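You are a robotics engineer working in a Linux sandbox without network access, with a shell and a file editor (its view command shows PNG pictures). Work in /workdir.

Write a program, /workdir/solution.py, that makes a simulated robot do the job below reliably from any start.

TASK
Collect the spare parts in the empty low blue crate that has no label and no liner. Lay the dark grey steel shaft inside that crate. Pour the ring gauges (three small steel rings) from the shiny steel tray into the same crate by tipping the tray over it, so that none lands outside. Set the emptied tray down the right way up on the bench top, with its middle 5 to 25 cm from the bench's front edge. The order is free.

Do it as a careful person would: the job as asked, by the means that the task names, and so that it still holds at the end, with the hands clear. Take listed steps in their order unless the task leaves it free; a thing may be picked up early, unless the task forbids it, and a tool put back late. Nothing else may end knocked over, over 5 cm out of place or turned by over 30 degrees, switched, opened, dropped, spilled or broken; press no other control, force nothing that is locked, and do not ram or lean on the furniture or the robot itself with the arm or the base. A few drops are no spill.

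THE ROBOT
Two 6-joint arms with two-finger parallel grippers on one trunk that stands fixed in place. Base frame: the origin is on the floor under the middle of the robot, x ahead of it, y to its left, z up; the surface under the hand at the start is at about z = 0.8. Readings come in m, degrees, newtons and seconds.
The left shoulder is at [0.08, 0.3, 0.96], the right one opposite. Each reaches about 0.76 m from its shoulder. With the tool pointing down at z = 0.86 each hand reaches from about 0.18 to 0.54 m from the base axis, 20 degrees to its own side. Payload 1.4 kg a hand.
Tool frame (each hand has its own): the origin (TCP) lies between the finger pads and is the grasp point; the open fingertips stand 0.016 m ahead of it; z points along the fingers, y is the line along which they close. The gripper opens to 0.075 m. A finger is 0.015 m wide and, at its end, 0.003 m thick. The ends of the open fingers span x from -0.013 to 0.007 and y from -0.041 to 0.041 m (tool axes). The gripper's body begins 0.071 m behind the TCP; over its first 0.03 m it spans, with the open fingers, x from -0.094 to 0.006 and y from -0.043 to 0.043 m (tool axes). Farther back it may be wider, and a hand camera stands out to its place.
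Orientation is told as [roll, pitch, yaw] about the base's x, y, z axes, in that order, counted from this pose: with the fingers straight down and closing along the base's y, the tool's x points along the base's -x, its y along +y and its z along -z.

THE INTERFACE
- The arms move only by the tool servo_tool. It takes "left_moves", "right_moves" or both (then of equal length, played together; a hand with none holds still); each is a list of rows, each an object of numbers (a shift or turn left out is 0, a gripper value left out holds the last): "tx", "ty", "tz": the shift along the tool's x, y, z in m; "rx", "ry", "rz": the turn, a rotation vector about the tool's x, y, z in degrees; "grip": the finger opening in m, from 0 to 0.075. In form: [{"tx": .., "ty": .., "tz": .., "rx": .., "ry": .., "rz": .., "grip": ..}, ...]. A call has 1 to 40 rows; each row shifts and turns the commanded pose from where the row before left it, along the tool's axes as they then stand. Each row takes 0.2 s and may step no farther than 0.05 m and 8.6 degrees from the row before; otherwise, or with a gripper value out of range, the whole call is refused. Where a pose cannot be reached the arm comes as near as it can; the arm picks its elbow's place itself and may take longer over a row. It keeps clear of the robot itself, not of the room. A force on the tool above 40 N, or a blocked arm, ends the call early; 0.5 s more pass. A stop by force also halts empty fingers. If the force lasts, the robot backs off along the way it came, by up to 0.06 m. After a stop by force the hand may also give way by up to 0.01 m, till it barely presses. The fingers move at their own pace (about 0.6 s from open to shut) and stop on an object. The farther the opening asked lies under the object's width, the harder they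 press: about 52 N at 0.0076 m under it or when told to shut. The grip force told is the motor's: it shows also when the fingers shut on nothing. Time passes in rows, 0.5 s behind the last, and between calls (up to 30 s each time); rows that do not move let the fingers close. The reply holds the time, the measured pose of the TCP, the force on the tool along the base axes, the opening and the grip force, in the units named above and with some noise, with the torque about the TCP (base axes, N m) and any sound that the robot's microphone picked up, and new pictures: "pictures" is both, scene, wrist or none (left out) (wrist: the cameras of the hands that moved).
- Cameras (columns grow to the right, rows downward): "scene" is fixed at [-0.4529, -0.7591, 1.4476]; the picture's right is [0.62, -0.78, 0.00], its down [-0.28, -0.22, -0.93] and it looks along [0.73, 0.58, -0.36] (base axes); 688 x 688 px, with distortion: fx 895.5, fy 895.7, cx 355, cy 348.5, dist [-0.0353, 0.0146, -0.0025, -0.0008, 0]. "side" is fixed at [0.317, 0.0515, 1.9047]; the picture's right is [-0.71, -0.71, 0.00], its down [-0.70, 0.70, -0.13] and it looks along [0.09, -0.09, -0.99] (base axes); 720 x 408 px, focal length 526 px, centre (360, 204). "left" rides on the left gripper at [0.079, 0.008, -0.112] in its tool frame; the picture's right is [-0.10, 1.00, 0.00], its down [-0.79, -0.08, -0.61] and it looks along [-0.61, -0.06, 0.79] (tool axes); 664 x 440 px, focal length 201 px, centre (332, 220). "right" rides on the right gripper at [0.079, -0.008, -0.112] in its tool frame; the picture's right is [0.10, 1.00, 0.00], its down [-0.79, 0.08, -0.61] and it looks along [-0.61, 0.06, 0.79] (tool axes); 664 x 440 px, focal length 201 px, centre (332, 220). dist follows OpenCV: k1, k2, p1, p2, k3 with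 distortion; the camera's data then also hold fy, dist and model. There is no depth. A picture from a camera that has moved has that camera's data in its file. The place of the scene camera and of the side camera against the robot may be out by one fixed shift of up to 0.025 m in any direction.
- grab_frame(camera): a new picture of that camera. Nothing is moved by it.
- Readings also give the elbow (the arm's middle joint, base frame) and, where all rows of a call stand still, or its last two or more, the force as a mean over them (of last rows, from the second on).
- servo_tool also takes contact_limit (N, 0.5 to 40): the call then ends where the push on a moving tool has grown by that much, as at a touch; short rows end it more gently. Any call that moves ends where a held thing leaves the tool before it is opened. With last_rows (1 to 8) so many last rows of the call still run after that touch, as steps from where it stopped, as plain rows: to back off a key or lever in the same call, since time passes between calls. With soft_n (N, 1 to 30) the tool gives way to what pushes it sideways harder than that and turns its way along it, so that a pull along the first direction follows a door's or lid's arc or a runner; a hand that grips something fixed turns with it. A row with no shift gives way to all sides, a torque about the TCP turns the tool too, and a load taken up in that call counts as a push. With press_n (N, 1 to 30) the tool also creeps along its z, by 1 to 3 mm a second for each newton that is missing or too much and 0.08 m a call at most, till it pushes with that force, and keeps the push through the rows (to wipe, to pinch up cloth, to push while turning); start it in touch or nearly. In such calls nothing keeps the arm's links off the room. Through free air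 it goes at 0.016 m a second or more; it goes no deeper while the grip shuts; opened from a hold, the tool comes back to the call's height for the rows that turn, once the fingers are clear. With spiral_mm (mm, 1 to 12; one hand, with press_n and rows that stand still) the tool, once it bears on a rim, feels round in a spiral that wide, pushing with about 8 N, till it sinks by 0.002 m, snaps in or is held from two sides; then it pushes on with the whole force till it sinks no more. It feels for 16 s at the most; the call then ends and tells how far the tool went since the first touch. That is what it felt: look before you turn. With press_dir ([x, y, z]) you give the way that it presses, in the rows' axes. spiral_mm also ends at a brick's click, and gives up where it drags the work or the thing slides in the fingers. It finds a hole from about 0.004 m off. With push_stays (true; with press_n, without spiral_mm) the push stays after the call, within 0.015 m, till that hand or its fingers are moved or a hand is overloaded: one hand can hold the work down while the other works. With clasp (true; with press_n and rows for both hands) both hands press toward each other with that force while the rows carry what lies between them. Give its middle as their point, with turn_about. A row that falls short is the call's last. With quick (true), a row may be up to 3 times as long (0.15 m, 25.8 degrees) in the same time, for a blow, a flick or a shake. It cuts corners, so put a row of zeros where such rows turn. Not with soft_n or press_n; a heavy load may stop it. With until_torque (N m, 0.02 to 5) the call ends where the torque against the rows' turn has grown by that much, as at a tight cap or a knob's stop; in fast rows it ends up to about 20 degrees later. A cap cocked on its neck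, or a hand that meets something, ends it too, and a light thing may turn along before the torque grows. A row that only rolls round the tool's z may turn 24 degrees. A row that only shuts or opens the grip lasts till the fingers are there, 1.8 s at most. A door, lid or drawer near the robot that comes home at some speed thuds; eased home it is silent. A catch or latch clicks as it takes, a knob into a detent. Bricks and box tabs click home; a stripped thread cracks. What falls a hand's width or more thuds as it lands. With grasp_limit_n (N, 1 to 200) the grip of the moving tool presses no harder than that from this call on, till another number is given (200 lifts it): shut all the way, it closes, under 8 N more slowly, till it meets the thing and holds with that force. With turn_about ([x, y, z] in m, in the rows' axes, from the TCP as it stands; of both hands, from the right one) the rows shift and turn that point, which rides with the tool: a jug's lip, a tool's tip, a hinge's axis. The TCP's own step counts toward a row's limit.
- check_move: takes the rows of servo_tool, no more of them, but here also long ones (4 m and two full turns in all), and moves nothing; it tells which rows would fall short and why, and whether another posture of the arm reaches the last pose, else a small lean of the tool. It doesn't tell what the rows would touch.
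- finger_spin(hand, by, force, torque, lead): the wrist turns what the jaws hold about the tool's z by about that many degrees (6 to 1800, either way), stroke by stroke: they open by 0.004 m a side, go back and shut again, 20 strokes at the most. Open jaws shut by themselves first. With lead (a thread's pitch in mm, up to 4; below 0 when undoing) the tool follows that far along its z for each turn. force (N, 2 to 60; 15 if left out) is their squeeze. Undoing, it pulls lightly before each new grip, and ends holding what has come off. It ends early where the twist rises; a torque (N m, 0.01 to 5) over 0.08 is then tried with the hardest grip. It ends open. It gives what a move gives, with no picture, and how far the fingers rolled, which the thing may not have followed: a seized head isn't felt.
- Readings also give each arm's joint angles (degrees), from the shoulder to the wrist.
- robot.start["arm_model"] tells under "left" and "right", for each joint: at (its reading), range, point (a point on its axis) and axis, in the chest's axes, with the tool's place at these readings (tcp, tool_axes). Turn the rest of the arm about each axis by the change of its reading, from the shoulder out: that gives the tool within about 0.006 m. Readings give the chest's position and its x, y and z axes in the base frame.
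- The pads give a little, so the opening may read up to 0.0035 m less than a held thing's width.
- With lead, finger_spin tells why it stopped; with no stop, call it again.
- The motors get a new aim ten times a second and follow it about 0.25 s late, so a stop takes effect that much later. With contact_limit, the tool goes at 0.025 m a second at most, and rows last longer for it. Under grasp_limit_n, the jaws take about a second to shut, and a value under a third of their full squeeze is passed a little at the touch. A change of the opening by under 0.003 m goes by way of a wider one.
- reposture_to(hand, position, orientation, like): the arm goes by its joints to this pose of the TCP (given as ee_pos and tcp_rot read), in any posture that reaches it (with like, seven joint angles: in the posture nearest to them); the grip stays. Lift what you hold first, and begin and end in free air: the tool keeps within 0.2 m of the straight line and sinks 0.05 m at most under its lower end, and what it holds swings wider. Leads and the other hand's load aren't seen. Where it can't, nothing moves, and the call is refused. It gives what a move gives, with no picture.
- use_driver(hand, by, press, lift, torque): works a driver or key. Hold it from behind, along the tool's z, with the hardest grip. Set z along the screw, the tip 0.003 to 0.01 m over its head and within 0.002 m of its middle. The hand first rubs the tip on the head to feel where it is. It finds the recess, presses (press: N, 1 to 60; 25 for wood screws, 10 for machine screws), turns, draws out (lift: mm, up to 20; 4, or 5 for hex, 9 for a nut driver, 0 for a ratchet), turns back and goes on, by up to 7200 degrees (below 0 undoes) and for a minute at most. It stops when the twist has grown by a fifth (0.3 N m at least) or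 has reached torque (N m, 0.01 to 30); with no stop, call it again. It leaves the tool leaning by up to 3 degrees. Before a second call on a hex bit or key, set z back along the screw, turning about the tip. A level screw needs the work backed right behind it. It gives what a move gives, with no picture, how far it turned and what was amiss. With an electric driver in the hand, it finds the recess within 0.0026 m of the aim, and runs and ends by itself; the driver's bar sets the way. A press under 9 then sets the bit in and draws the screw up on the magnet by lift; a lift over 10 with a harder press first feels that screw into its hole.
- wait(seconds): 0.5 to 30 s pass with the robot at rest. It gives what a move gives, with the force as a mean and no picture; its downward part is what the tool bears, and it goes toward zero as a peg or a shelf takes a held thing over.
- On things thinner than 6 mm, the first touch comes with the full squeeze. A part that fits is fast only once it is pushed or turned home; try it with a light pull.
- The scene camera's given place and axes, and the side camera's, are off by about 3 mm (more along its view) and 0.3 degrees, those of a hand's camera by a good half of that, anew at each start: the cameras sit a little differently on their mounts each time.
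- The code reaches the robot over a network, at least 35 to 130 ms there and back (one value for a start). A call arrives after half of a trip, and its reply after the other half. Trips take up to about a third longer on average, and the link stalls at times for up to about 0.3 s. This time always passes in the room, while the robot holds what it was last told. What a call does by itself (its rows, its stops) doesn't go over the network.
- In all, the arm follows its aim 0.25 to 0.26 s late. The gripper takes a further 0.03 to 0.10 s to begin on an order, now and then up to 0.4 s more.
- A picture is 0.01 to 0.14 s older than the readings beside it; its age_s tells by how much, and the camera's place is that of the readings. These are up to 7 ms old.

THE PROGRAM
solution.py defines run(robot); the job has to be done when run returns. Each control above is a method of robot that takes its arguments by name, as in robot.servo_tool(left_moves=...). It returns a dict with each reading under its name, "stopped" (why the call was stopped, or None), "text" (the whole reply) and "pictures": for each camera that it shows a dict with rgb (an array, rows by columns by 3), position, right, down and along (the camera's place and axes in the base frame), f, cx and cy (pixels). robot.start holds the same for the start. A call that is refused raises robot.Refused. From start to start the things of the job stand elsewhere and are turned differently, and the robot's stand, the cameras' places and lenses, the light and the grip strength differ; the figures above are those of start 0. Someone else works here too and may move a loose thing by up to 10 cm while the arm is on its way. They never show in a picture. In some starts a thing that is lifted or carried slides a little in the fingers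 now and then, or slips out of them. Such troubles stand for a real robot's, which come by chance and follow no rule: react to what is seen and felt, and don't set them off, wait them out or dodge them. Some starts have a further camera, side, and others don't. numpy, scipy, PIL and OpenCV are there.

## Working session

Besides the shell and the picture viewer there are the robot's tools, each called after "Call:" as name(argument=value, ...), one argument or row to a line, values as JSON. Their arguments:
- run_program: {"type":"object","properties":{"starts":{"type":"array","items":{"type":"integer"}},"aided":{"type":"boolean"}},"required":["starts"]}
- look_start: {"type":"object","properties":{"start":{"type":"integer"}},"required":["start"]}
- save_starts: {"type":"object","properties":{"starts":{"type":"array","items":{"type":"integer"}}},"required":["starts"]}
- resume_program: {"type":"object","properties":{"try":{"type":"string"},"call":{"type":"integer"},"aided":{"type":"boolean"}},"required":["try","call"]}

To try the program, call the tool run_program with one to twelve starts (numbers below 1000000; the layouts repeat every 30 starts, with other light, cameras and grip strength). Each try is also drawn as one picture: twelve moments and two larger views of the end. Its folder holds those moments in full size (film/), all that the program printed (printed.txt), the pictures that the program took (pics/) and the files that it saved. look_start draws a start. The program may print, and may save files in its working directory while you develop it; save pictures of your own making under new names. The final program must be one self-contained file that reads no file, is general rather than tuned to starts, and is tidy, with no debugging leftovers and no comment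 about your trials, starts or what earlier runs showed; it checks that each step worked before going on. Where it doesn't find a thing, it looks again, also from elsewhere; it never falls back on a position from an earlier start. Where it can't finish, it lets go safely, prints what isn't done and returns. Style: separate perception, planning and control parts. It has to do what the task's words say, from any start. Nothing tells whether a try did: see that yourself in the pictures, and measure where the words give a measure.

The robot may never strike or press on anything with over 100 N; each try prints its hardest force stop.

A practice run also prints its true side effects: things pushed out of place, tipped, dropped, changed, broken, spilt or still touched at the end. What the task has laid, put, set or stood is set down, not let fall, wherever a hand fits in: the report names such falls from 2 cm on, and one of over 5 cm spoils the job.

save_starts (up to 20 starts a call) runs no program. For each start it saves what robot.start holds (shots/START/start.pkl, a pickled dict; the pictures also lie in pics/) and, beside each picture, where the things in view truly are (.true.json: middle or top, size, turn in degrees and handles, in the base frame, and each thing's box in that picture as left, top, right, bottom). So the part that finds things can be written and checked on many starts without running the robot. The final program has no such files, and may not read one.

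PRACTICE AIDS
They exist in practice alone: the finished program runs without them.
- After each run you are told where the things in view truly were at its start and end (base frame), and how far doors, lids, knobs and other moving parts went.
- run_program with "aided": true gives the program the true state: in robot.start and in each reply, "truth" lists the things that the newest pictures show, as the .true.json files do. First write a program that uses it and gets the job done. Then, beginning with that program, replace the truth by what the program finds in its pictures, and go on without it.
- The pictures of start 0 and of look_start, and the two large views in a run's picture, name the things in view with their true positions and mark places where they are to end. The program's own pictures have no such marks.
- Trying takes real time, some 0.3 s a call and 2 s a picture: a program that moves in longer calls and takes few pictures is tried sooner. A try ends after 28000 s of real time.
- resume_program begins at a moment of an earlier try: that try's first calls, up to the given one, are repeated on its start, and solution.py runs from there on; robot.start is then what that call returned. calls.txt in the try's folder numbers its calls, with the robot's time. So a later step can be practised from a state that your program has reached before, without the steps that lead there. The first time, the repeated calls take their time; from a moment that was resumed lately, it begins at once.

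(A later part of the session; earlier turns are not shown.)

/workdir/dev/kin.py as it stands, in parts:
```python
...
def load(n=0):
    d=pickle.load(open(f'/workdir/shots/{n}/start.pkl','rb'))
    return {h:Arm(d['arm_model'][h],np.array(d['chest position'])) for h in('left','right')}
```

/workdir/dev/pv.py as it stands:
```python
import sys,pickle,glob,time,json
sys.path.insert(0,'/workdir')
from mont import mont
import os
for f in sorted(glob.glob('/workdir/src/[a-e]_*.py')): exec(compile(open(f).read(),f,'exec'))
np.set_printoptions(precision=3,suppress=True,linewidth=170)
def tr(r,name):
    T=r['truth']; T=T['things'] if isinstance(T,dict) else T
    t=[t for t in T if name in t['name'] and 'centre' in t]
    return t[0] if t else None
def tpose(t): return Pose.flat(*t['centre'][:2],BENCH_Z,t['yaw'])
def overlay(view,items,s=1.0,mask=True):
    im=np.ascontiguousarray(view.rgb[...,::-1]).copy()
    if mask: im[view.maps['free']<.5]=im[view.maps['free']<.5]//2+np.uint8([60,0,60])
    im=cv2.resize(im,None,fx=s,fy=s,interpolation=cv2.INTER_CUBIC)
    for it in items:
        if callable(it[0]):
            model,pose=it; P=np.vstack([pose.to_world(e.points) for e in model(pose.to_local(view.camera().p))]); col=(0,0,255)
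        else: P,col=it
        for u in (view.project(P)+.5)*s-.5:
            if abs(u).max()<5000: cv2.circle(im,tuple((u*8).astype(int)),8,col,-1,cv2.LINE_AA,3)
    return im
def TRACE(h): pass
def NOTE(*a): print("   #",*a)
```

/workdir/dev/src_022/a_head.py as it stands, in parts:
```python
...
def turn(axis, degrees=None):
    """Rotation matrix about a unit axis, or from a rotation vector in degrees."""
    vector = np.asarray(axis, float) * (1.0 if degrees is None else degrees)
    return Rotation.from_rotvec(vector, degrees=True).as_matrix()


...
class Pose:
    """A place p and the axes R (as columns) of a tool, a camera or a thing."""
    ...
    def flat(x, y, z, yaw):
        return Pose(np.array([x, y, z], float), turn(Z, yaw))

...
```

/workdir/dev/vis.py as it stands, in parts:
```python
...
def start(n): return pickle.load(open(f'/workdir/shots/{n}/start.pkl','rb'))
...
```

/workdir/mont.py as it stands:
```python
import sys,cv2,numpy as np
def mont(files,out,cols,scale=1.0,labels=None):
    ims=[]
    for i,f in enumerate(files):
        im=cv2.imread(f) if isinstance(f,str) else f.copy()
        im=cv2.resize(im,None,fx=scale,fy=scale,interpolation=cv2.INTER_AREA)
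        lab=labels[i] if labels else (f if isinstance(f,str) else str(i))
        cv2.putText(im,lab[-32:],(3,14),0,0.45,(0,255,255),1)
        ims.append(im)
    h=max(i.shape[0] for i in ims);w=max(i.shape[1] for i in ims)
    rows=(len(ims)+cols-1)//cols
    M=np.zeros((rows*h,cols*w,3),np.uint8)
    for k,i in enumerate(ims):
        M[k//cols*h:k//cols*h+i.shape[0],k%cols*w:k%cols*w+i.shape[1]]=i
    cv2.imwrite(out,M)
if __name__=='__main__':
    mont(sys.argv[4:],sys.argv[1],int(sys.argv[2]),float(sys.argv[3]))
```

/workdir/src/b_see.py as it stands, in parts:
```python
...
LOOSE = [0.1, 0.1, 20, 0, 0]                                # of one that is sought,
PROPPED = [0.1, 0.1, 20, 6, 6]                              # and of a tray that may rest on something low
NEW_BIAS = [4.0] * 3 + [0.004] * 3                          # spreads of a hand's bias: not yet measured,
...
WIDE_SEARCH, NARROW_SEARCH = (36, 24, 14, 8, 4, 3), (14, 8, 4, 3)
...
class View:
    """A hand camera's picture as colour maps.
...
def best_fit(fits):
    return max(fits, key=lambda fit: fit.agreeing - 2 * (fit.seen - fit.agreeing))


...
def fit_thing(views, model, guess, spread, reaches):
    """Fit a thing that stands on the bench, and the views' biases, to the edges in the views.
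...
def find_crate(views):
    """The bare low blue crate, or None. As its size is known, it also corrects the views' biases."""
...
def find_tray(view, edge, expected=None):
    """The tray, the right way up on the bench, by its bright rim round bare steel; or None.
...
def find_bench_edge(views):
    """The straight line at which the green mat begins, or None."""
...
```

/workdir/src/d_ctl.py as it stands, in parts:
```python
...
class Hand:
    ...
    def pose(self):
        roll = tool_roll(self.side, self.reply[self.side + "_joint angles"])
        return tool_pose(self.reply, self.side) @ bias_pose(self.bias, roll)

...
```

```bash
cd /workdir; cut -c1-260 runs/024_start170/printed.txt; python3 - <<'EOF'
import pickle
L=pickle.load(open('/workdir/shots/0/start.pkl','rb'))
print(L['arm_model']['right'])
EOF
```

```text
sync aim [-16.1  47.7  60.8  76.5  92.9 -15.5] q [-16.   47.8  60.4  76.5  93.  -15.5] F [2.5, -0.5, 0.5] T [-0.04, -0.01, -0.01] None []
every row is in reach
out aim [-15.8  62.   44.   78.   92.1 -12.8] q [-15.8  61.6  43.9  77.8  92.7 -13.2] F [-11.4, 2.9, -0.2] T [-0.05, -0.04, 0.06] None ["right joints allow a turn about the tool's z of: [130.0, -100.0]"]
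  back aim [-16.1  47.7  60.8  76.5  92.9 -15.5] q [-15.9  48.8  60.4  77.   92.7 -14.8] F [10.3, -4.0, -0.2] T [0.04, 0.1, -0.03] None ["right joints allow a turn about the tool's z of: [140.0, -100.0]"]
every row is in reach
out aim [-15.8  63.   42.   80.   92.1 -12.8] q [-15.8  62.2  43.5  79.1  92.4 -13.3] F [-12.6, 4.1, -1.5] T [-0.05, -0.03, 0.03] None ["right joints allow a turn about the tool's z of: [130.0, -100.0]"]
  back aim [-16.1  47.7  60.8  76.5  92.9 -15.5] q [-16.   48.7  60.   77.2  92.8 -15.3] F [8.1, -1.1, 0.8] T [0.05, 0.05, -0.04] None ["right joints allow a turn about the tool's z of: [140.0, -100.0]"]
every row is in reach
out aim [-15.8  64.   39.   82.   92.1 -12.8] q [-15.8  63.   40.4  79.4  92.6 -13. ] F [-13.6, 3.6, -2.2] T [-0.13, -0.27, 0.03] None ["right joints allow a turn about the tool's z of: [130.0, -100.0]"]
  back aim [-16.1  47.7  60.8  76.5  92.9 -15.5] q [-16.   48.2  60.5  76.9  92.8 -15.1] F [10.1, -2.9, 1.0] T [0.02, 0.03, -0.01] None ["right joints allow a turn about the tool's z of: [140.0, -100.0]"]
every row is in reach
out aim [-15.8  66.   36.   84.   92.1 -12.8] q [-15.8  63.7  40.   79.2  92.5 -13.1] F [-10.0, 2.3, -1.8] T [-0.12, -0.34, 0.07] None ["right joints allow a turn about the tool's z of: [130.0, -100.0]"]
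  back aim [-16.1  47.7  60.8  76.5  92.9 -15.5] q [-16.1  48.4  60.4  76.7  92.6 -15.1] F [9.8, -2.0, 1.2] T [-0.01, 0.08, -0.03] None ["right joints allow a turn about the tool's z of: [140.0, -100.0]"]
every row is in reach
out aim [-15.8  66.6  34.6  85.3  92.1 -12.8] q [-15.9  65.   36.4  78.4  92.3 -13.3] F [-15.4, 5.2, -3.0] T [-0.25, -0.7, 0.06] None ["right joints allow a turn about the tool's z of: [130.0, -100.0]"]
  back aim [-16.1  47.7  60.8  76.5  92.9 -15.5] q [-16.   48.8  59.6  77.   92.5 -15.2] F [9.1, -2.8, 0.5] T [0.07, 0.03, -0.08] None ["right joints allow a turn about the tool's z of: [140.0, -100.0]"]
every row is in reach
out aim [-15.8  67.   32.   86.   92.1 -12.8] q [-16.   66.3  32.1  78.2  92.3 -13. ] F [-14.1, 3.9, -2.8] T [-0.28, -0.88, 0.03] None ["right joints allow a turn about the tool's z of: [130.0, -100.0]"]
  back aim [-16.1  47.7  60.8  76.5  92.9 -15.5] q [-15.9  48.9  59.8  77.7  92.6 -15.1] F [10.7, -3.1, 1.2] T [0.1, 0.02, -0.07] None ["right joints allow a turn about the tool's z of: [140.0, -100.0]"]
every row is in reach
out aim [-15.8  68.   30.   78.   92.1 -12.8] q [-16.   67.4  29.6  75.9  92.3 -12.9] F [-14.4, 4.1, -2.1] T [-0.19, -0.33, -0.02] None ["right joints allow a turn about the tool's z of: [130.0, -100.0]"]
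  back aim [-16.1  47.7  60.8  76.5  92.9 -15.5] q [-16.   48.6  59.   77.4  92.5 -15.4] F [5.3, -0.8, 2.2] T [0.03, 0.01, -0.06] None ["right joints allow a turn about the tool's z of: [140.0, -100.0]"]
every row is in reach
out aim [-15.8  68.   28.   72.   92.1 -12.8] q [-15.8  68.6  25.1  73.2  92.3 -13.2] F [-10.9, 2.5, -1.5] T [-0.05, -0.07, 0.03] None ["right joints allow a turn about the tool's z of: [130.0, -100.0]"]
  back aim [-16.1  47.7  60.8  76.5  92.9 -15.5] q [-15.9  49.   58.6  77.5  92.6 -15.1] F [10.1, -1.8, 1.3] T [0.1, 0.03, 0.02] None ["right joints allow a turn about the tool's z of: [140.0, -100.0]"]
{'at': [-0.16, 26.85, 0.0, 93.27, 59.84, 89.66, -0.27], 'range': [[-148.0, 173.0], [-88.0, 118.0], [0.0, 0.0], [2.0, 175.0], [-88.0, 88.0], [2.0, 178.0], [-118.0, 118.0]], 'point': [[0.06, -0.3, -0.0409], [0.08, -0.3, 0.0], [0.08, -0.3, 0.0], [0.1992, -0.3004, 0.2355], [0.4413, -0.301, 0.1645], [0.4808, -0.3012, 0.0905], [0.4413, -0.3009, 0.0552]], 'axis': [[0.0, 0.0, 1.0], [0.0028, 1.0, 0.0], [0.0, 0.0, 0.0], [0.0028, 1.0, 0.0], [0.0028, 1.0, 0.0], [-1.0, 0.0028, -0.0007], [0.0007, 0.006, -1.0]], 'slides': [False, False, False, False, False, False, False], 'tcp': [0.3974, -0.3002, -0.0759], 'tool_axes': [[-1.0, -0.0019, -0.0007], [-0.0019, 1.0, 0.006], [0.0007, 0.006, -1.0]]}
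```

Call:
resume_program(
  try="023_start180",
  call=70,
)

```text
start 180: the program ran to its end; ended at 213 s after 54 calls; force stops 0; side effects: none; picture: runs/026_start180/film.png
truly, at the start (base frame, m): dark steel shaft middle [0.445, 0.324, 0.805], turned -1.0 degrees; empty low crate top [0.475, 0.05, 0.814], turned 0.0 degrees; steel wash tray middle [0.47, -0.27, 0.822], turned 0.0 degrees; empty low crate middle [0.475, 0.05, 0.837], turned 0.0 degrees; 12 mm GO ring gauge middle [0.378, -0.27, 0.809], turned -90.0 degrees; 6 mm GO ring gauge middle [0.47, -0.27, 0.809], turned -90.0 degrees; 5 mm GO ring gauge middle [0.424, -0.27, 0.809], turned -90.0 degrees; front of the inspection bench top [0.465, -0.5, 0.8], turned -90.0 degrees; 8 mm GO ring gauge middle [0.635, -0.235, 0.805], turned -103.0 degrees; left bench drawer middle [0.493, 0.23, 0.652], slid to 0.0 (shut 0.0, open 0.34); steel shaft middle [0.665, 0.35, 0.819], turned -90.0 degrees; 10 mm GO ring gauge middle [0.635, -0.155, 0.805], turned -78.0 degrees; steel shaft middle [0.675, 0.352, 0.819], turned -90.0 degrees; steel shaft middle [0.686, 0.35, 0.819], turned -90.0 degrees; steel shaft middle [0.696, 0.348, 0.819], turned -90.0 degrees; steel shaft middle [0.706, 0.351, 0.819], turned -90.0 degrees
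truly, at the end (base frame, m): dark steel shaft middle [0.386, 0.061, 0.819], turned -91.0 degrees; empty low crate top [0.475, 0.05, 0.814], turned 0.0 degrees; steel wash tray middle [0.508, -0.283, 0.839], turned 0.0 degrees; empty low crate middle [0.475, 0.05, 0.837], turned 0.0 degrees; 12 mm GO ring gauge middle [0.444, 0.058, 0.819], turned -44.0 degrees; 6 mm GO ring gauge middle [0.423, 0.024, 0.819], turned -143.0 degrees; 5 mm GO ring gauge middle [0.497, 0.086, 0.819], turned -45.0 degrees; front of the inspection bench top [0.465, -0.5, 0.8], turned -90.0 degrees; 8 mm GO ring gauge middle [0.635, -0.235, 0.805], turned -103.0 degrees; 10 mm GO ring gauge middle [0.635, -0.155, 0.805], turned -78.0 degrees; left bench drawer middle [0.493, 0.23, 0.652], slid to 0.0 (shut 0.0, open 0.34); steel shaft middle [0.665, 0.35, 0.819], turned -90.0 degrees; dial arm middle [0.688, -0.434, 0.925], turned to -0.0 degrees (shut 0.0, open 100.0)
truly, parts that move: left bench drawer slides from 0 (shut) to 340 (open) mm: 0 at the start, 0 to 0 on the way, 0 at the end; dial arm turns from 0 (shut) to 100 (open) degrees: -0 at the start, -0 to -0 on the way, -0 at the end; lid of the gauge case turns from 0 (shut) to 105 (open) degrees: -0 at the start, -0 to -0 on the way, -0 at the end; sliding jaw of the caliper slides from 0 (shut) to 130 (open) mm: 20 at the start, 20 to 20 on the way, 20 at the end; dial plunger slides from 0 (shut) to 8 (open) mm: -0 at the start, -0 to -0 on the way, -0 at the end
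The job is done.
```

```bash
cd /workdir; cut -c1-200 runs/026_start180/trace.txt
```

```text
# >> survey
t=120.3 l p=[0.32  0.212 1.048] z=[ 0.28 -0.   -0.96] lag=[ 0  2 -2] F=[-4.3, 2.3, -6.1] op=0.0 q=[19, -3, 91, 76, 95, 18]  
t=122.5 r p=[ 0.321 -0.21   1.047] z=[ 0.27  0.   -0.96] lag=[ 1  0 -3] F=[2.6, 0.3, 0.2] op=0.0 q=[19, -2, 90, 77, 95, 18]  
t=123.4 l p=[0.32  0.212 1.048] z=[ 0.28 -0.   -0.96] lag=[ 0  2 -2] F=[-3.0, 1.3, -2.7] op=0.0 q=[19, -3, 91, 76, 95, 18]  
t=124.3 r p=[ 0.321 -0.21   1.047] z=[ 0.27  0.   -0.96] lag=[ 1  0 -3] F=[0.2, -1.0, -2.5] op=0.0 q=[19, -2, 90, 77, 95, 18]  
# scene crate [0.474 0.05  0.8  ]/-0.4 tray [ 0.484 -0.313  0.812]/-1.2 shaft [0.414 0.059 0.819]/-90.7 rings 0 True bias [array([ 1.7,  0.1, -1.1]), array([0.8, 0.7, 0.7])]
t=132.8 l p=[0.322 0.318 1.05 ] z=[ 0.27  0.01 -0.96] lag=[ 1 -1 -2] F=[1.6, -0.9, 0.7] op=0.0 q=[-2, -5, 93, 76, 91, -3]  
# >> take_tray
# tray_grasp ([ 0.484 -0.313  0.812]/-1.2,[ 0.451 -0.376  0.833]/178.9)
t=135.8 r p=[ 0.412 -0.373  0.898] z=[-0.07 -0.   -1.  ] lag=[0 2 5] F=[-4.9, 1.7, -1.0] op=0.0399 q=[-10, 34, 79, 70, 90, -10]  
t=136.6 r p=[ 0.412 -0.373  0.898] z=[-0.07 -0.   -1.  ] lag=[0 1 5] F=[-4.1, 1.2, -0.9] op=0.0399 q=[-10, 34, 79, 70, 90, -10]  
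# crate confirmed [ 0.7  0.5 -0. ] [ 1.  1. -1.]
# tray [ 0.485 -0.314  0.812]/-0.9
t=142.0 r p=[ 0.453 -0.378  0.853] z=[-0.1   0.01 -1.  ] lag=[2 2 5] F=[-1.0, 0.8, -0.5] op=0.0399 q=[-10, 49, 66, 71, 90, -10]  
t=143.2 r p=[ 0.455 -0.379  0.838] z=[-0.09  0.01 -1.  ] lag=[ 4  0 10] F=[0.4, 0.1, 1.4] op=0.0399 q=[-10, 50, 68, 67, 90, -10]  
t=144.0 r p=[ 0.452 -0.378  0.832] z=[-0.1   0.01 -1.  ] lag=[ 3 -1  8] F=[-1.9, -0.1, 0.6] op=0.0399 q=[-10, 50, 69, 66, 90, -9]  
t=145.6 r p=[ 0.452 -0.377  0.832] z=[-0.1   0.01 -1.  ] lag=[3 0 8] F=[1.2, -0.2, 2.6] op=0.0031 q=[-10, 50, 69, 66, 90, -9]  
t=147.7 r p=[ 0.445 -0.381  0.84 ] z=[-0.12 -0.01 -0.99] lag=[  3  -4 -17] F=[6.5, -1.1, -6.3] op=0.0031 q=[-10, 49, 69, 68, 91, -9]  
# miss loaded 25
t=149.3 r p=[ 0.451 -0.38   0.891] z=[-0.11 -0.01 -0.99] lag=[  4  -7 -16] F=[-2.6, 0.2, -8.0] op=0.0031 q=[-10, 48, 59, 79, 91, -9]  
t=150.7 r p=[ 0.446 -0.378  0.933] z=[-0.01 -0.01 -1.  ] lag=[  3  -8 -14] F=[-2.6, 1.4, -7.0] op=0.0031 q=[-10, 39, 63, 78, 90, -10]  
t=152.2 r p=[ 0.44  -0.375  0.972] z=[ 0.11  0.   -0.99] lag=[  2  -6 -11] F=[8.8, -1.2, -1.6] op=0.0031 q=[-11, 30, 68, 76, 88, -10]  
# >> tip_tray
t=153.0 r p=[ 0.44  -0.375  0.972] z=[ 0.11  0.   -0.99] lag=[  2  -6 -11] F=[6.3, -0.7, -3.3] op=0.0031 q=[-11, 30, 68, 76, 88, -10]  
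# turn_in_hand 0.0
t=155.3 r p=[ 0.449 -0.327  0.976] z=[ 0.17  0.01 -0.98] lag=[  0  -8 -12] F=[7.5, -1.2, -1.0] op=0.0031 q=[-4, 27, 71, 71, 88, -8]  
t=156.5 r p=[ 0.46  -0.274  0.98 ] z=[ 0.23  0.02 -0.97] lag=[ -3  -7 -15] F=[2.3, -1.0, -6.4] op=0.0031 q=[4, 26, 71, 69, 89, -5]  
t=157.7 r p=[ 0.471 -0.227  0.984] z=[ 0.3   0.05 -0.95] lag=[ -6 -10 -20] F=[-5.8, -2.6, -9.4] op=0.0031 q=[10, 26, 71, 64, 90, -3]  
t=159.0 r p=[ 0.485 -0.174  1.004] z=[ 0.39  0.1  -0.92] lag=[ -7 -10 -10] F=[5.0, 1.1, -2.0] op=0.0031 q=[17, 27, 66, 63, 90, -1]  
t=160.2 r p=[ 0.497 -0.124  0.994] z=[ 0.41  0.15 -0.9 ] lag=[-10 -11 -15] F=[-9.7, -4.6, -9.1] op=0.0031 q=[22, 31, 63, 60, 90, -1]  
t=161.6 r p=[ 0.513 -0.075  1.003] z=[ 0.46  0.21 -0.86] lag=[ -7 -13 -16] F=[7.0, 1.9, -1.4] op=0.0031 q=[26, 36, 54, 58, 90, 0]  
t=162.8 r p=[ 0.524 -0.024  1.006] z=[ 0.49  0.29 -0.82] lag=[ -5 -14 -20] F=[0.6, -0.5, -4.8] op=0.0031 q=[30, 42, 44, 58, 89, 0]  
t=163.6 r p=[ 0.523 -0.024  1.006] z=[ 0.49  0.29 -0.82] lag=[ -6 -14 -20] F=[-10.4, -7.8, -10.7] op=0.0031 q=[30, 42, 44, 58, 89, 0]  
# turn_in_hand -1.0
t=164.6 l p=[0.322 0.319 1.05 ] z=[ 0.27  0.01 -0.96] lag=[ 1  0 -2] F=[2.2, -0.7, 1.3] op=0.0 q=[-2, -5, 93, 76, 91, -3]  
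# crate [0.472 0.053 0.8  ]/-0.3
t=167.2 r p=[0.575 0.009 1.014] z=[ 0.63  0.38 -0.67] lag=[-10 -15 -33] F=[-13.8, -7.5, -10.8] op=0.0031 q=[30, 46, 44, 42, 89, 0]  
t=175.2 r p=[0.584 0.016 1.034] z=[ 0.67  0.42 -0.61] lag=[ -7 -10 -22] F=[-12.1, -7.1, -9.0] op=0.0031 q=[30, 45, 43, 39, 88, 0]  heard: thud, thud
t=176.8 r p=[ 0.53  -0.02   0.999] z=[ 0.49  0.29 -0.82] lag=[ -5  -8 -26] F=[-5.2, -3.9, -7.8] op=0.0031 q=[30, 44, 44, 57, 89, 0]  
# >> set_tray_down
t=177.7 r p=[ 0.53  -0.02   0.999] z=[ 0.49  0.29 -0.82] lag=[ -5  -8 -26] F=[-0.3, 0.7, -3.6] op=0.0031 q=[30, 44, 44, 57, 89, 0]  
# turn_in_hand -1.0
# tray_place [ 0.389 -0.367  0.824]/105.0 [ 0.458 -0.38   0.8  ]/-75.0
t=180.2 r p=[ 0.51  -0.065  1.008] z=[ 0.48  0.21 -0.86] lag=[ -5  -4 -19] F=[8.0, 4.6, -0.4] op=0.0031 q=[27, 36, 53, 59, 91, 11]  
t=181.4 r p=[ 0.488 -0.117  0.998] z=[ 0.42  0.11 -0.9 ] lag=[ -7  -5 -16] F=[10.7, 5.0, 0.3] op=0.0031 q=[22, 29, 65, 60, 93, 21]  
t=182.6 r p=[ 0.469 -0.164  0.993] z=[ 0.37  0.04 -0.93] lag=[ -6  -5 -14] F=[7.1, 2.3, -0.4] op=0.0031 q=[16, 24, 73, 61, 93, 31]  
t=183.8 r p=[ 0.448 -0.211  0.986] z=[ 0.29 -0.03 -0.96] lag=[ -6  -3 -11] F=[7.3, 1.9, -1.5] op=0.0031 q=[10, 20, 80, 64, 94, 40]  
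t=185.1 r p=[ 0.427 -0.26   0.97 ] z=[ 0.22 -0.07 -0.97] lag=[ -7  -2 -10] F=[5.2, 0.0, -0.9] op=0.0031 q=[3, 16, 88, 63, 94, 48]  
t=186.3 r p=[ 0.408 -0.308  0.964] z=[ 0.13 -0.09 -0.99] lag=[-5 -1 -9] F=[4.8, 0.1, -1.2] op=0.0031 q=[-5, 15, 91, 66, 94, 54]  
t=187.5 r p=[ 0.387 -0.355  0.959] z=[ 0.04 -0.1  -0.99] lag=[-4  0 -6] F=[8.1, -2.2, -1.0] op=0.0031 q=[-14, 14, 93, 69, 94, 61]  
t=188.3 r p=[ 0.387 -0.355  0.959] z=[ 0.03 -0.1  -0.99] lag=[-4  0 -6] F=[3.2, -1.1, -2.4] op=0.0031 q=[-14, 14, 93, 69, 94, 61]  
# turn_in_hand 4.0
# tray_place [ 0.468 -0.344  0.824]/180.0 [ 0.498 -0.28   0.8  ]/-0.0
t=190.8 r p=[ 0.399 -0.355  0.961] z=[ 0.07 -0.09 -0.99] lag=[-9 -2 -4] F=[-8.3, 0.4, -5.9] op=0.0031 q=[-13, 18, 88, 69, 93, 45]  
t=192.2 r p=[ 0.421 -0.35   0.958] z=[ 0.12 -0.06 -0.99] lag=[-9 -3 -4] F=[-5.3, 0.6, -4.6] op=0.0031 q=[-10, 22, 82, 68, 91, 27]  
t=193.6 r p=[ 0.44  -0.347  0.959] z=[ 0.16 -0.03 -0.99] lag=[-8 -4 -4] F=[0.6, -0.5, -2.4] op=0.0031 q=[-8, 26, 77, 67, 90, 10]  
t=195.1 r p=[ 0.457 -0.344  0.958] z=[ 0.19 -0.   -0.98] lag=[-7 -6 -3] F=[-0.3, -0.3, -2.5] op=0.0031 q=[-7, 28, 74, 67, 88, -6]  
t=195.9 r p=[ 0.457 -0.344  0.958] z=[ 0.19 -0.   -0.98] lag=[-7 -6 -3] F=[-2.9, -0.1, -4.1] op=0.0031 q=[-7, 28, 74, 67, 88, -6]  
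# turn_in_hand 4.0
t=197.2 r p=[ 0.465 -0.342  0.92 ] z=[ 0.08  0.01 -1.  ] lag=[-4 -4 -2] F=[-9.7, -0.2, -4.6] op=0.0031 q=[-6, 37, 69, 69, 88, -6]  
t=198.5 r p=[ 0.469 -0.343  0.877] z=[-0.03  0.   -1.  ] lag=[-1 -4 -1] F=[-9.9, 1.5, -4.1] op=0.0031 q=[-6, 46, 64, 71, 89, -6]  
t=199.7 r p=[ 0.477 -0.344  0.855] z=[-0.05 -0.   -1.  ] lag=[ 8 -4 10] F=[-8.9, 0.2, -0.4] op=0.0031 q=[-6, 51, 60, 71, 90, -6]  
t=201.1 r p=[ 0.478 -0.345  0.846] z=[-0.05 -0.   -1.  ] lag=[10 -1 25] F=[-1.2, -0.6, 7.0] op=0.0031 q=[-6, 52, 62, 69, 90, -6]  
t=202.1 r p=[ 0.478 -0.345  0.845] z=[-0.05 -0.   -1.  ] lag=[11 -2 31] F=[5.0, -1.6, 10.6] op=0.0031 q=[-6, 52, 62, 69, 90, -6]  
t=204.0 r p=[ 0.478 -0.346  0.847] z=[-0.05 -0.   -1.  ] lag=[10 -2 33] F=[-2.0, 0.0, 0.1] op=0.0399 q=[-6, 51, 62, 69, 90, -6]  
t=205.7 r p=[ 0.43  -0.342  0.883] z=[-0.1   0.   -0.99] lag=[ 2  2 -1] F=[1.7, -0.1, -2.1] op=0.0399 q=[-6, 41, 73, 72, 90, -6]  
# >> survey
t=207.2 l p=[0.319 0.211 1.052] z=[ 0.27 -0.01 -0.96] lag=[0 1 0] F=[-4.4, 2.9, -4.2] op=0.0 q=[20, -2, 90, 77, 97, 18]  
t=208.5 r p=[ 0.429 -0.343  0.938] z=[-0.11  0.   -0.99] lag=[ 1  1 -3] F=[-0.5, 1.1, -1.9] op=0.0399 q=[-6, 40, 62, 84, 90, -6]  
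t=211.1 r p=[ 0.322 -0.211  1.053] z=[ 0.29  0.01 -0.96] lag=[4 0 2] F=[4.9, 0.7, 4.2] op=0.0 q=[18, -3, 90, 76, 94, 18]  
t=211.9 l p=[0.319 0.211 1.052] z=[ 0.27 -0.01 -0.96] lag=[0 0 0] F=[-2.1, 1.9, -2.8] op=0.0 q=[20, -2, 90, 77, 97, 18]  
t=212.8 r p=[ 0.322 -0.211  1.053] z=[ 0.29  0.01 -0.96] lag=[3 0 2] F=[3.3, -0.8, 1.1] op=0.0 q=[18, -3, 90, 76, 94, 18]  
# scene crate [0.473 0.051 0.8  ]/-0.4 tray [ 0.494 -0.285  0.807]/-3.8 shaft [0.387 0.059 0.819]/-91.8 rings 3 False bias [array([ 1.7,  0.2, -1.2]), array([0.7, 0.7, 0.7])]
```

View /workdir/runs/026_start180/film.png

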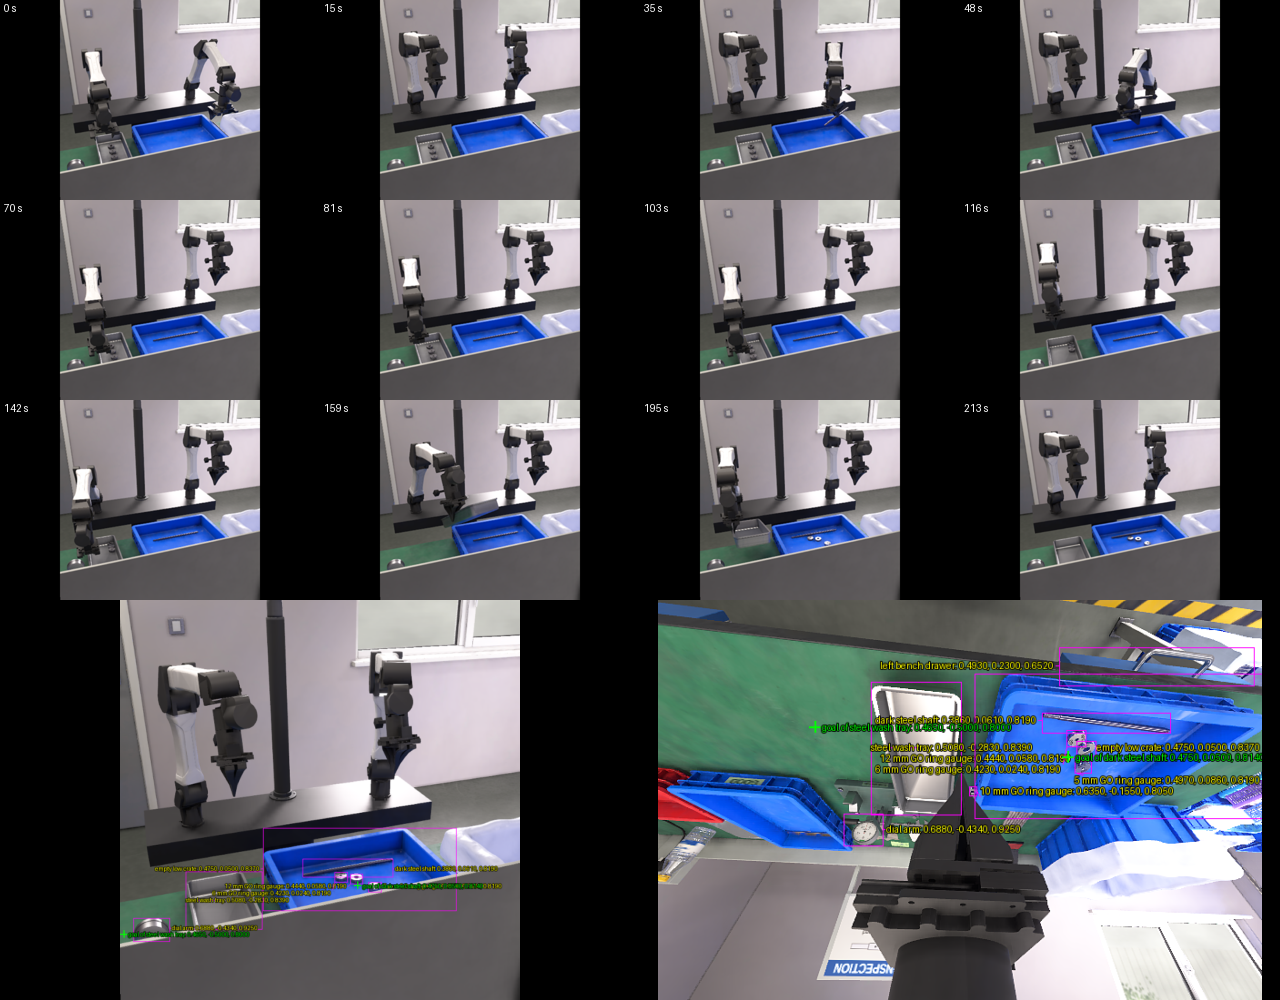

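```bash
cd /workdir; for d in runs/01[5-9]* runs/023*; do echo "$(basename $d) $(grep -m1 '^# scene' $d/trace.txt | cut -c9-85) $(grep '^# tray_place' $d/trace.txt | sed 's/.*\(\[[^]]*\]\/[-0-9.]*\)$/\1/' | tr '\n' ' ')"; done
```

```text
015_start120 crate [0.472 0.051 0.8  ]/-0.8 tray [ 0.463 -0.268  0.8  ]/-0.3 shaft [0.454  [ 0.454 -0.38   0.8  ]/-75.0 
015_start123 crate [0.47  0.051 0.8  ]/0.8 tray [ 0.469 -0.268  0.8  ]/0.8 shaft [0.422 0. [ 0.461 -0.392  0.8  ]/-75.0 
015_start126 crate [0.471 0.051 0.8  ]/1.1 tray [ 0.474 -0.268  0.8  ]/1.7 shaft [0.522 0. [ 0.465 -0.372  0.8  ]/-75.0 
015_start132 crate [0.473 0.002 0.8  ]/0.1 tray [ 0.469 -0.316  0.8  ]/0.6 shaft [0.488 0. [ 0.458 -0.44   0.8  ]/-75.0 [ 0.458 -0.44   0.8  ]/-75.0 
015_start133 crate [ 0.422 -0.043  0.8  ]/1.0 tray [ 0.421 -0.361  0.8  ]/1.0 shaft [0.345 [ 0.402 -0.48   0.8  ]/-75.0 
015_start134 crate [ 0.47  -0.052  0.8  ]/-0.5 tray [ 0.462 -0.371  0.8  ]/-0.1 shaft [0.4 [ 0.454 -0.48   0.8  ]/-75.0 
015_start135 crate [ 0.472 -0.047  0.8  ]/-0.1 tray [ 0.469 -0.366  0.8  ]/0.6 shaft [0.48 [ 0.458 -0.48   0.8  ]/-75.0 
015_start138 crate [0.428 0.051 0.8  ]/0.1 tray [ 0.422 -0.269  0.8  ]/-0.1 shaft [0.429 0 [ 0.417 -0.373  0.8  ]/-75.0 
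016_start124 crate [0.471 0.003 0.8  ]/0.1 tray [ 0.467 -0.316  0.8  ]/0.5 shaft [0.458 0. [ 0.458 -0.44   0.8  ]/-75.0 
016_start125 crate [ 0.473 -0.048  0.8  ]/0.1 tray [ 0.47  -0.367  0.8  ]/0.5 shaft [0.422 [ 0.462 -0.472  0.8  ]/-75.0 [ 0.462 -0.472  0.8  ]/-75.0 [ 0.454 -0.48   0.8  ]/-75.0 
016_start127 crate [0.474 0.001 0.8  ]/0.0 tray [ 0.468 -0.318  0.8  ]/0.2 shaft [0.478 0. [ 0.462 -0.44   0.8  ]/-75.0 
016_start128 crate [ 0.471 -0.003  0.8  ]/-0.2 tray [ 0.465 -0.321  0.8  ]/0.2 shaft [0.47 [ 0.454 -0.44   0.8  ]/-75.0 
016_start129 crate [ 0.413 -0.05   0.8  ]/-1.3 tray [ 0.396 -0.369  0.8  ]/-0.3 shaft [0.3 [ 0.394 -0.48   0.8  ]/-75.0 
017_start150 crate [0.472 0.052 0.8  ]/-0.1 tray [ 0.467 -0.267  0.8  ]/0.2 shaft [0.398 0 [ 0.458 -0.38   0.8  ]/-75.0 
017_start153 crate [0.47  0.049 0.8  ]/0.3 tray [ 0.467 -0.27   0.8  ]/0.6 shaft [0.427 0. [ 0.454 -0.38   0.8  ]/-75.0 
017_start155 crate [ 0.47  -0.047  0.8  ]/0.2 tray [ 0.466 -0.366  0.8  ]/0.6 shaft [0.423 [ 0.454 -0.48   0.8  ]/-75.0 
017_start159 crate [ 0.423 -0.048  0.8  ]/0.2 tray [ 0.427 -0.368  0.8  ]/0.4 shaft [0.373 [ 0.398 -0.487  0.8  ]/-75.0 
017_start163 crate [ 0.427 -0.047  0.8  ]/-0.3 tray [ 0.418 -0.365  0.8  ]/-0.1 shaft [0.3 [ 0.402 -0.487  0.8  ]/-75.0 
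017_start164 crate [ 0.473 -0.05   0.8  ]/-0.1 tray [ 0.466 -0.368  0.8  ]/-0.1 shaft [0.4 [ 0.458 -0.48   0.8  ]/-75.0 
017_start167 crate [ 0.473 -0.05   0.8  ]/-0.3 tray [ 0.466 -0.368  0.8  ]/0.1 shaft [0.40 [ 0.45  -0.488  0.8  ]/-75.0 
017_start168 crate [0.42 0.05 0.8 ]/-0.3 tray [ 0.415 -0.269  0.8  ]/-0.1 shaft [0.429 0.3 [ 0.402 -0.38   0.8  ]/-75.0 
018_start151 crate [0.472 0.001 0.8  ]/-0.3 tray [ 0.466 -0.318  0.8  ]/0.5 shaft [0.487 0 [ 0.447 -0.428  0.8  ]/-75.0 
018_start152 crate [0.524 0.003 0.8  ]/-0.3 tray [ 0.518 -0.315  0.8  ]/-0.0 shaft [0.476  [ 0.51 -0.44  0.8 ]/-75.0 
018_start154 crate [0.472 0.005 0.8  ]/0.8 tray [ 0.47  -0.313  0.8  ]/1.0 shaft [0.458 0. [ 0.458 -0.42   0.8  ]/-75.0 
018_start156 crate [0.472 0.051 0.8  ]/1.0 tray [ 0.472 -0.268  0.8  ]/1.2 shaft [0.524 0. [ 0.465 -0.392  0.8  ]/-75.0 [ 0.465 -0.392  0.8  ]/-75.0 
018_start157 crate [ 0.473 -0.001  0.8  ]/0.1 tray [ 0.469 -0.318  0.8  ]/0.4 shaft [0.473 [ 0.458 -0.44   0.8  ]/-75.0 
018_start158 crate [0.473 0.002 0.8  ]/0.8 tray [ 0.474 -0.315  0.8  ]/1.2 shaft [0.468 0. [ 0.466 -0.432  0.8  ]/-75.0 
019_start160 crate [ 0.472 -0.005  0.8  ]/-0.7 tray [ 0.462 -0.322  0.8  ]/-0.6 shaft [0.4 [ 0.462 -0.44   0.8  ]/-75.0 
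019_start161 crate [0.524 0.003 0.8  ]/-0.6 tray [ 0.514 -0.316  0.8  ]/-0.3 shaft [0.514  [ 0.503 -0.429  0.8  ]/-75.0 
019_start162 crate [0.471 0.    0.8  ]/0.1 tray [ 0.467 -0.317  0.8  ]/0.6 shaft [0.487 0. [ 0.458 -0.44   0.8  ]/-75.0 
019_start165 crate [ 0.469 -0.05   0.8  ]/-0.9 tray [ 0.462 -0.369  0.8  ]/-0.2 shaft [0.4 [ 0.446 -0.488  0.8  ]/-75.0 
019_start166 crate [0.469 0.001 0.8  ]/0.3 tray [ 0.469 -0.317  0.8  ]/0.8 shaft [0.428 0. 
023_start170 crate [ 0.521 -0.05   0.8  ]/-0.5 tray [ 0.513 -0.368  0.8  ]/-0.2 shaft [0.4 [ 0.482 -0.477  0.8  ]/-75.0 
023_start171 crate [ 0.425 -0.05   0.8  ]/-0.2 tray [ 0.418 -0.368  0.8  ]/-0.1 shaft [0.4 [ 0.41 -0.48  0.8 ]/-75.0 
023_start172 crate [ 0.521 -0.049  0.8  ]/-0.1 tray [ 0.518 -0.367  0.8  ]/0.4 shaft [0.54 [ 0.506 -0.48   0.8  ]/-75.0 [ 0.506 -0.48   0.8  ]/-75.0 
023_start173 crate [ 0.476 -0.002  0.8  ]/0.6 tray [ 0.475 -0.319  0.8  ]/0.8 shaft [0.453 [ 0.47  -0.432  0.8  ]/-75.0 
023_start174 crate [ 0.471 -0.002  0.8  ]/0.1 tray [ 0.469 -0.32   0.8  ]/0.7 shaft [0.502 [ 0.458 -0.44   0.8  ]/-75.0 
023_start175 crate [0.519 0.053 0.8  ]/-0.1 tray [ 0.517 -0.265  0.8  ]/1.0 shaft [0.536 0 [ 0.506 -0.38   0.8  ]/-75.0 
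023_start176 crate [0.426 0.049 0.8  ]/0.0 tray [ 0.421 -0.27   0.8  ]/-0.0 shaft [0.467 0 [ 0.417 -0.393  0.8  ]/-75.0 
023_start177 crate [0.474 0.003 0.8  ]/-0.0 tray [ 0.469 -0.313  0.8  ]/0.1 shaft [0.504 0 [ 0.451 -0.428  0.8  ]/-75.0 
023_start178 crate [ 0.47  -0.002  0.8  ]/-0.4 tray [ 0.464 -0.32   0.8  ]/-0.1 shaft [0.3 [ 0.454 -0.44   0.8  ]/-75.0 
023_start179 crate [ 0.47  -0.054  0.8  ]/-0.3 tray [ 0.464 -0.373  0.8  ]/0.3 shaft [0.48 [ 0.454 -0.48   0.8  ]/-75.0 
023_start180 crate [0.474 0.051 0.8  ]/-0.4 tray [ 0.466 -0.268  0.8  ]/-0.3 shaft [0.447  
023_start29 crate [ 0.471 -0.051  0.8  ]/-0.1 tray [ 0.467 -0.37   0.8  ]/0.2 shaft [0.48 [ 0.458 -0.48   0.8  ]/-75.0 
```

```bash
cd /workdir/dev; cat > s45.py <<'EOF'
from pv import *
def S(f):
    e=Rotation.from_matrix(f.pose.R).as_euler('ZYX',degrees=True)
    return f"{f.pose.p.round(3)} {e.round(1)} {f.agreeing}/{f.seen}={f.share:.2f}"
L=pickle.load(open('../runs/026_start180/log.pkl','rb'))
ims=[]
for pair in (L[:2],L[-2:]):
    V=[View(x[2],x[0],np.zeros(6),NEW_BIAS) for x in pair]
    c=find_crate(V); edge=find_bench_edge(V); v=V[1]
    t=find_tray(v,edge); print('found',t.p,Rotation.from_matrix(t.R).as_euler('ZYX',degrees=True))
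    lv=best_fit(fit_thing([v],tray_edges,Pose.flat(*t.p[:2],.8,t.yaw)@Pose.flat(s,0,0,0),LOOSE,NARROW_SEARCH) for s in np.linspace(-.1,.1,15)); print('level',S(lv))
    for slide in (-0.03,0,0.03):
        for roll,pitch in ((0,5),(0,-5),(12,0),(-12,0)):
            print(slide,roll,pitch,S(fit_thing([v],tray_edges,lv.pose@Pose(slide*X,turn([roll,pitch,0])),PROPPED,NARROW_SEARCH)))
    ims.append(overlay(v,[(tray_edges,t)],2.0)[60:620,300:900])
cv2.imwrite('/workdir/v/a.png',np.hstack(ims))
EOF
PYTHONPATH=.:$PYTHONPATH python3 s45.py
```

```text
found [ 0.484 -0.313  0.812] [-1.197 -4.583  0.273]
level [ 0.48  -0.316  0.8  ] [-3.  0.  0.] 85/100=0.85
-0.03 0 5 [ 0.481 -0.316  0.807] [-2.2 -1.7 -2.1] 85/99=0.86
-0.03 0 -5 [ 0.433 -0.312  0.81 ] [-1.5 -3.5  0.4] 77/104=0.74
-0.03 12 0 [ 0.444 -0.308  0.813] [-4.2  2.3  6.8] 71/105=0.68
-0.03 -12 0 [ 0.457 -0.319  0.811] [-1.7 -1.1 -7.5] 46/104=0.44
0 0 5 [ 0.477 -0.316  0.805] [-4.2  1.8 -0.8] 79/101=0.78
0 0 -5 [ 0.484 -0.313  0.812] [-1.2 -4.6  0.2] 93/94=0.99
0 12 0 [ 0.482 -0.31   0.815] [-1.4 -4.2  4.1] 92/92=1.00
0 -12 0 [ 0.484 -0.314  0.812] [-1.3 -4.2 -1.4] 93/94=0.99
0.03 0 5 [ 0.516 -0.318  0.806] [-4.4  2.1 -0.6] 78/93=0.84
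0.03 0 -5 [ 0.484 -0.313  0.812] [-1.3 -4.6  0.5] 93/94=0.99
0.03 12 0 [ 0.51  -0.318  0.803] [-3.2 -1.  -0.4] 80/95=0.84
0.03 -12 0 [ 0.51  -0.319  0.806] [-3.1 -0.3 -5. ] 80/93=0.86
found [ 0.494 -0.285  0.807] [-3.848  2.651  0.099]
level [ 0.501 -0.287  0.8  ] [-3.2  0.   0. ] 72/86=0.84
-0.03 0 5 [ 0.494 -0.285  0.807] [-3.8  2.7  0.1] 82/85=0.96
-0.03 0 -5 [ 0.46  -0.282  0.81 ] [-1.1 -3.8 -0.1] 79/90=0.88
-0.03 12 0 [ 0.455 -0.277  0.821] [-2.3 -0.6 17.6] 67/91=0.74
-0.03 -12 0 [ 0.459 -0.283  0.811] [-1.4 -2.8 -3.4] 79/89=0.89
0 0 5 [ 0.495 -0.286  0.808] [-3.9  2.5 -1.5] 72/85=0.85
0 0 -5 [ 0.506 -0.282  0.816] [-0.6 -6.1  0.3] 77/79=0.97
0 12 0 [ 0.501 -0.278  0.827] [-1.6 -2.5 18.3] 70/81=0.86
0 -12 0 [ 0.505 -0.283  0.817] [-0.7 -5.2 -2.8] 77/79=0.97
0.03 0 5 [ 0.555 -0.288  0.807] [-4.1  2.7  0. ] 53/72=0.74
0.03 0 -5 [ 0.506 -0.282  0.816] [-0.6 -6.1  0.1] 77/79=0.97
0.03 12 0 [ 0.553 -0.286  0.814] [-2.1  0.1 12.7] 54/74=0.73
0.03 -12 0 [ 0.537 -0.29   0.812] [-2.9  0.4 -9.7] 53/76=0.70
```

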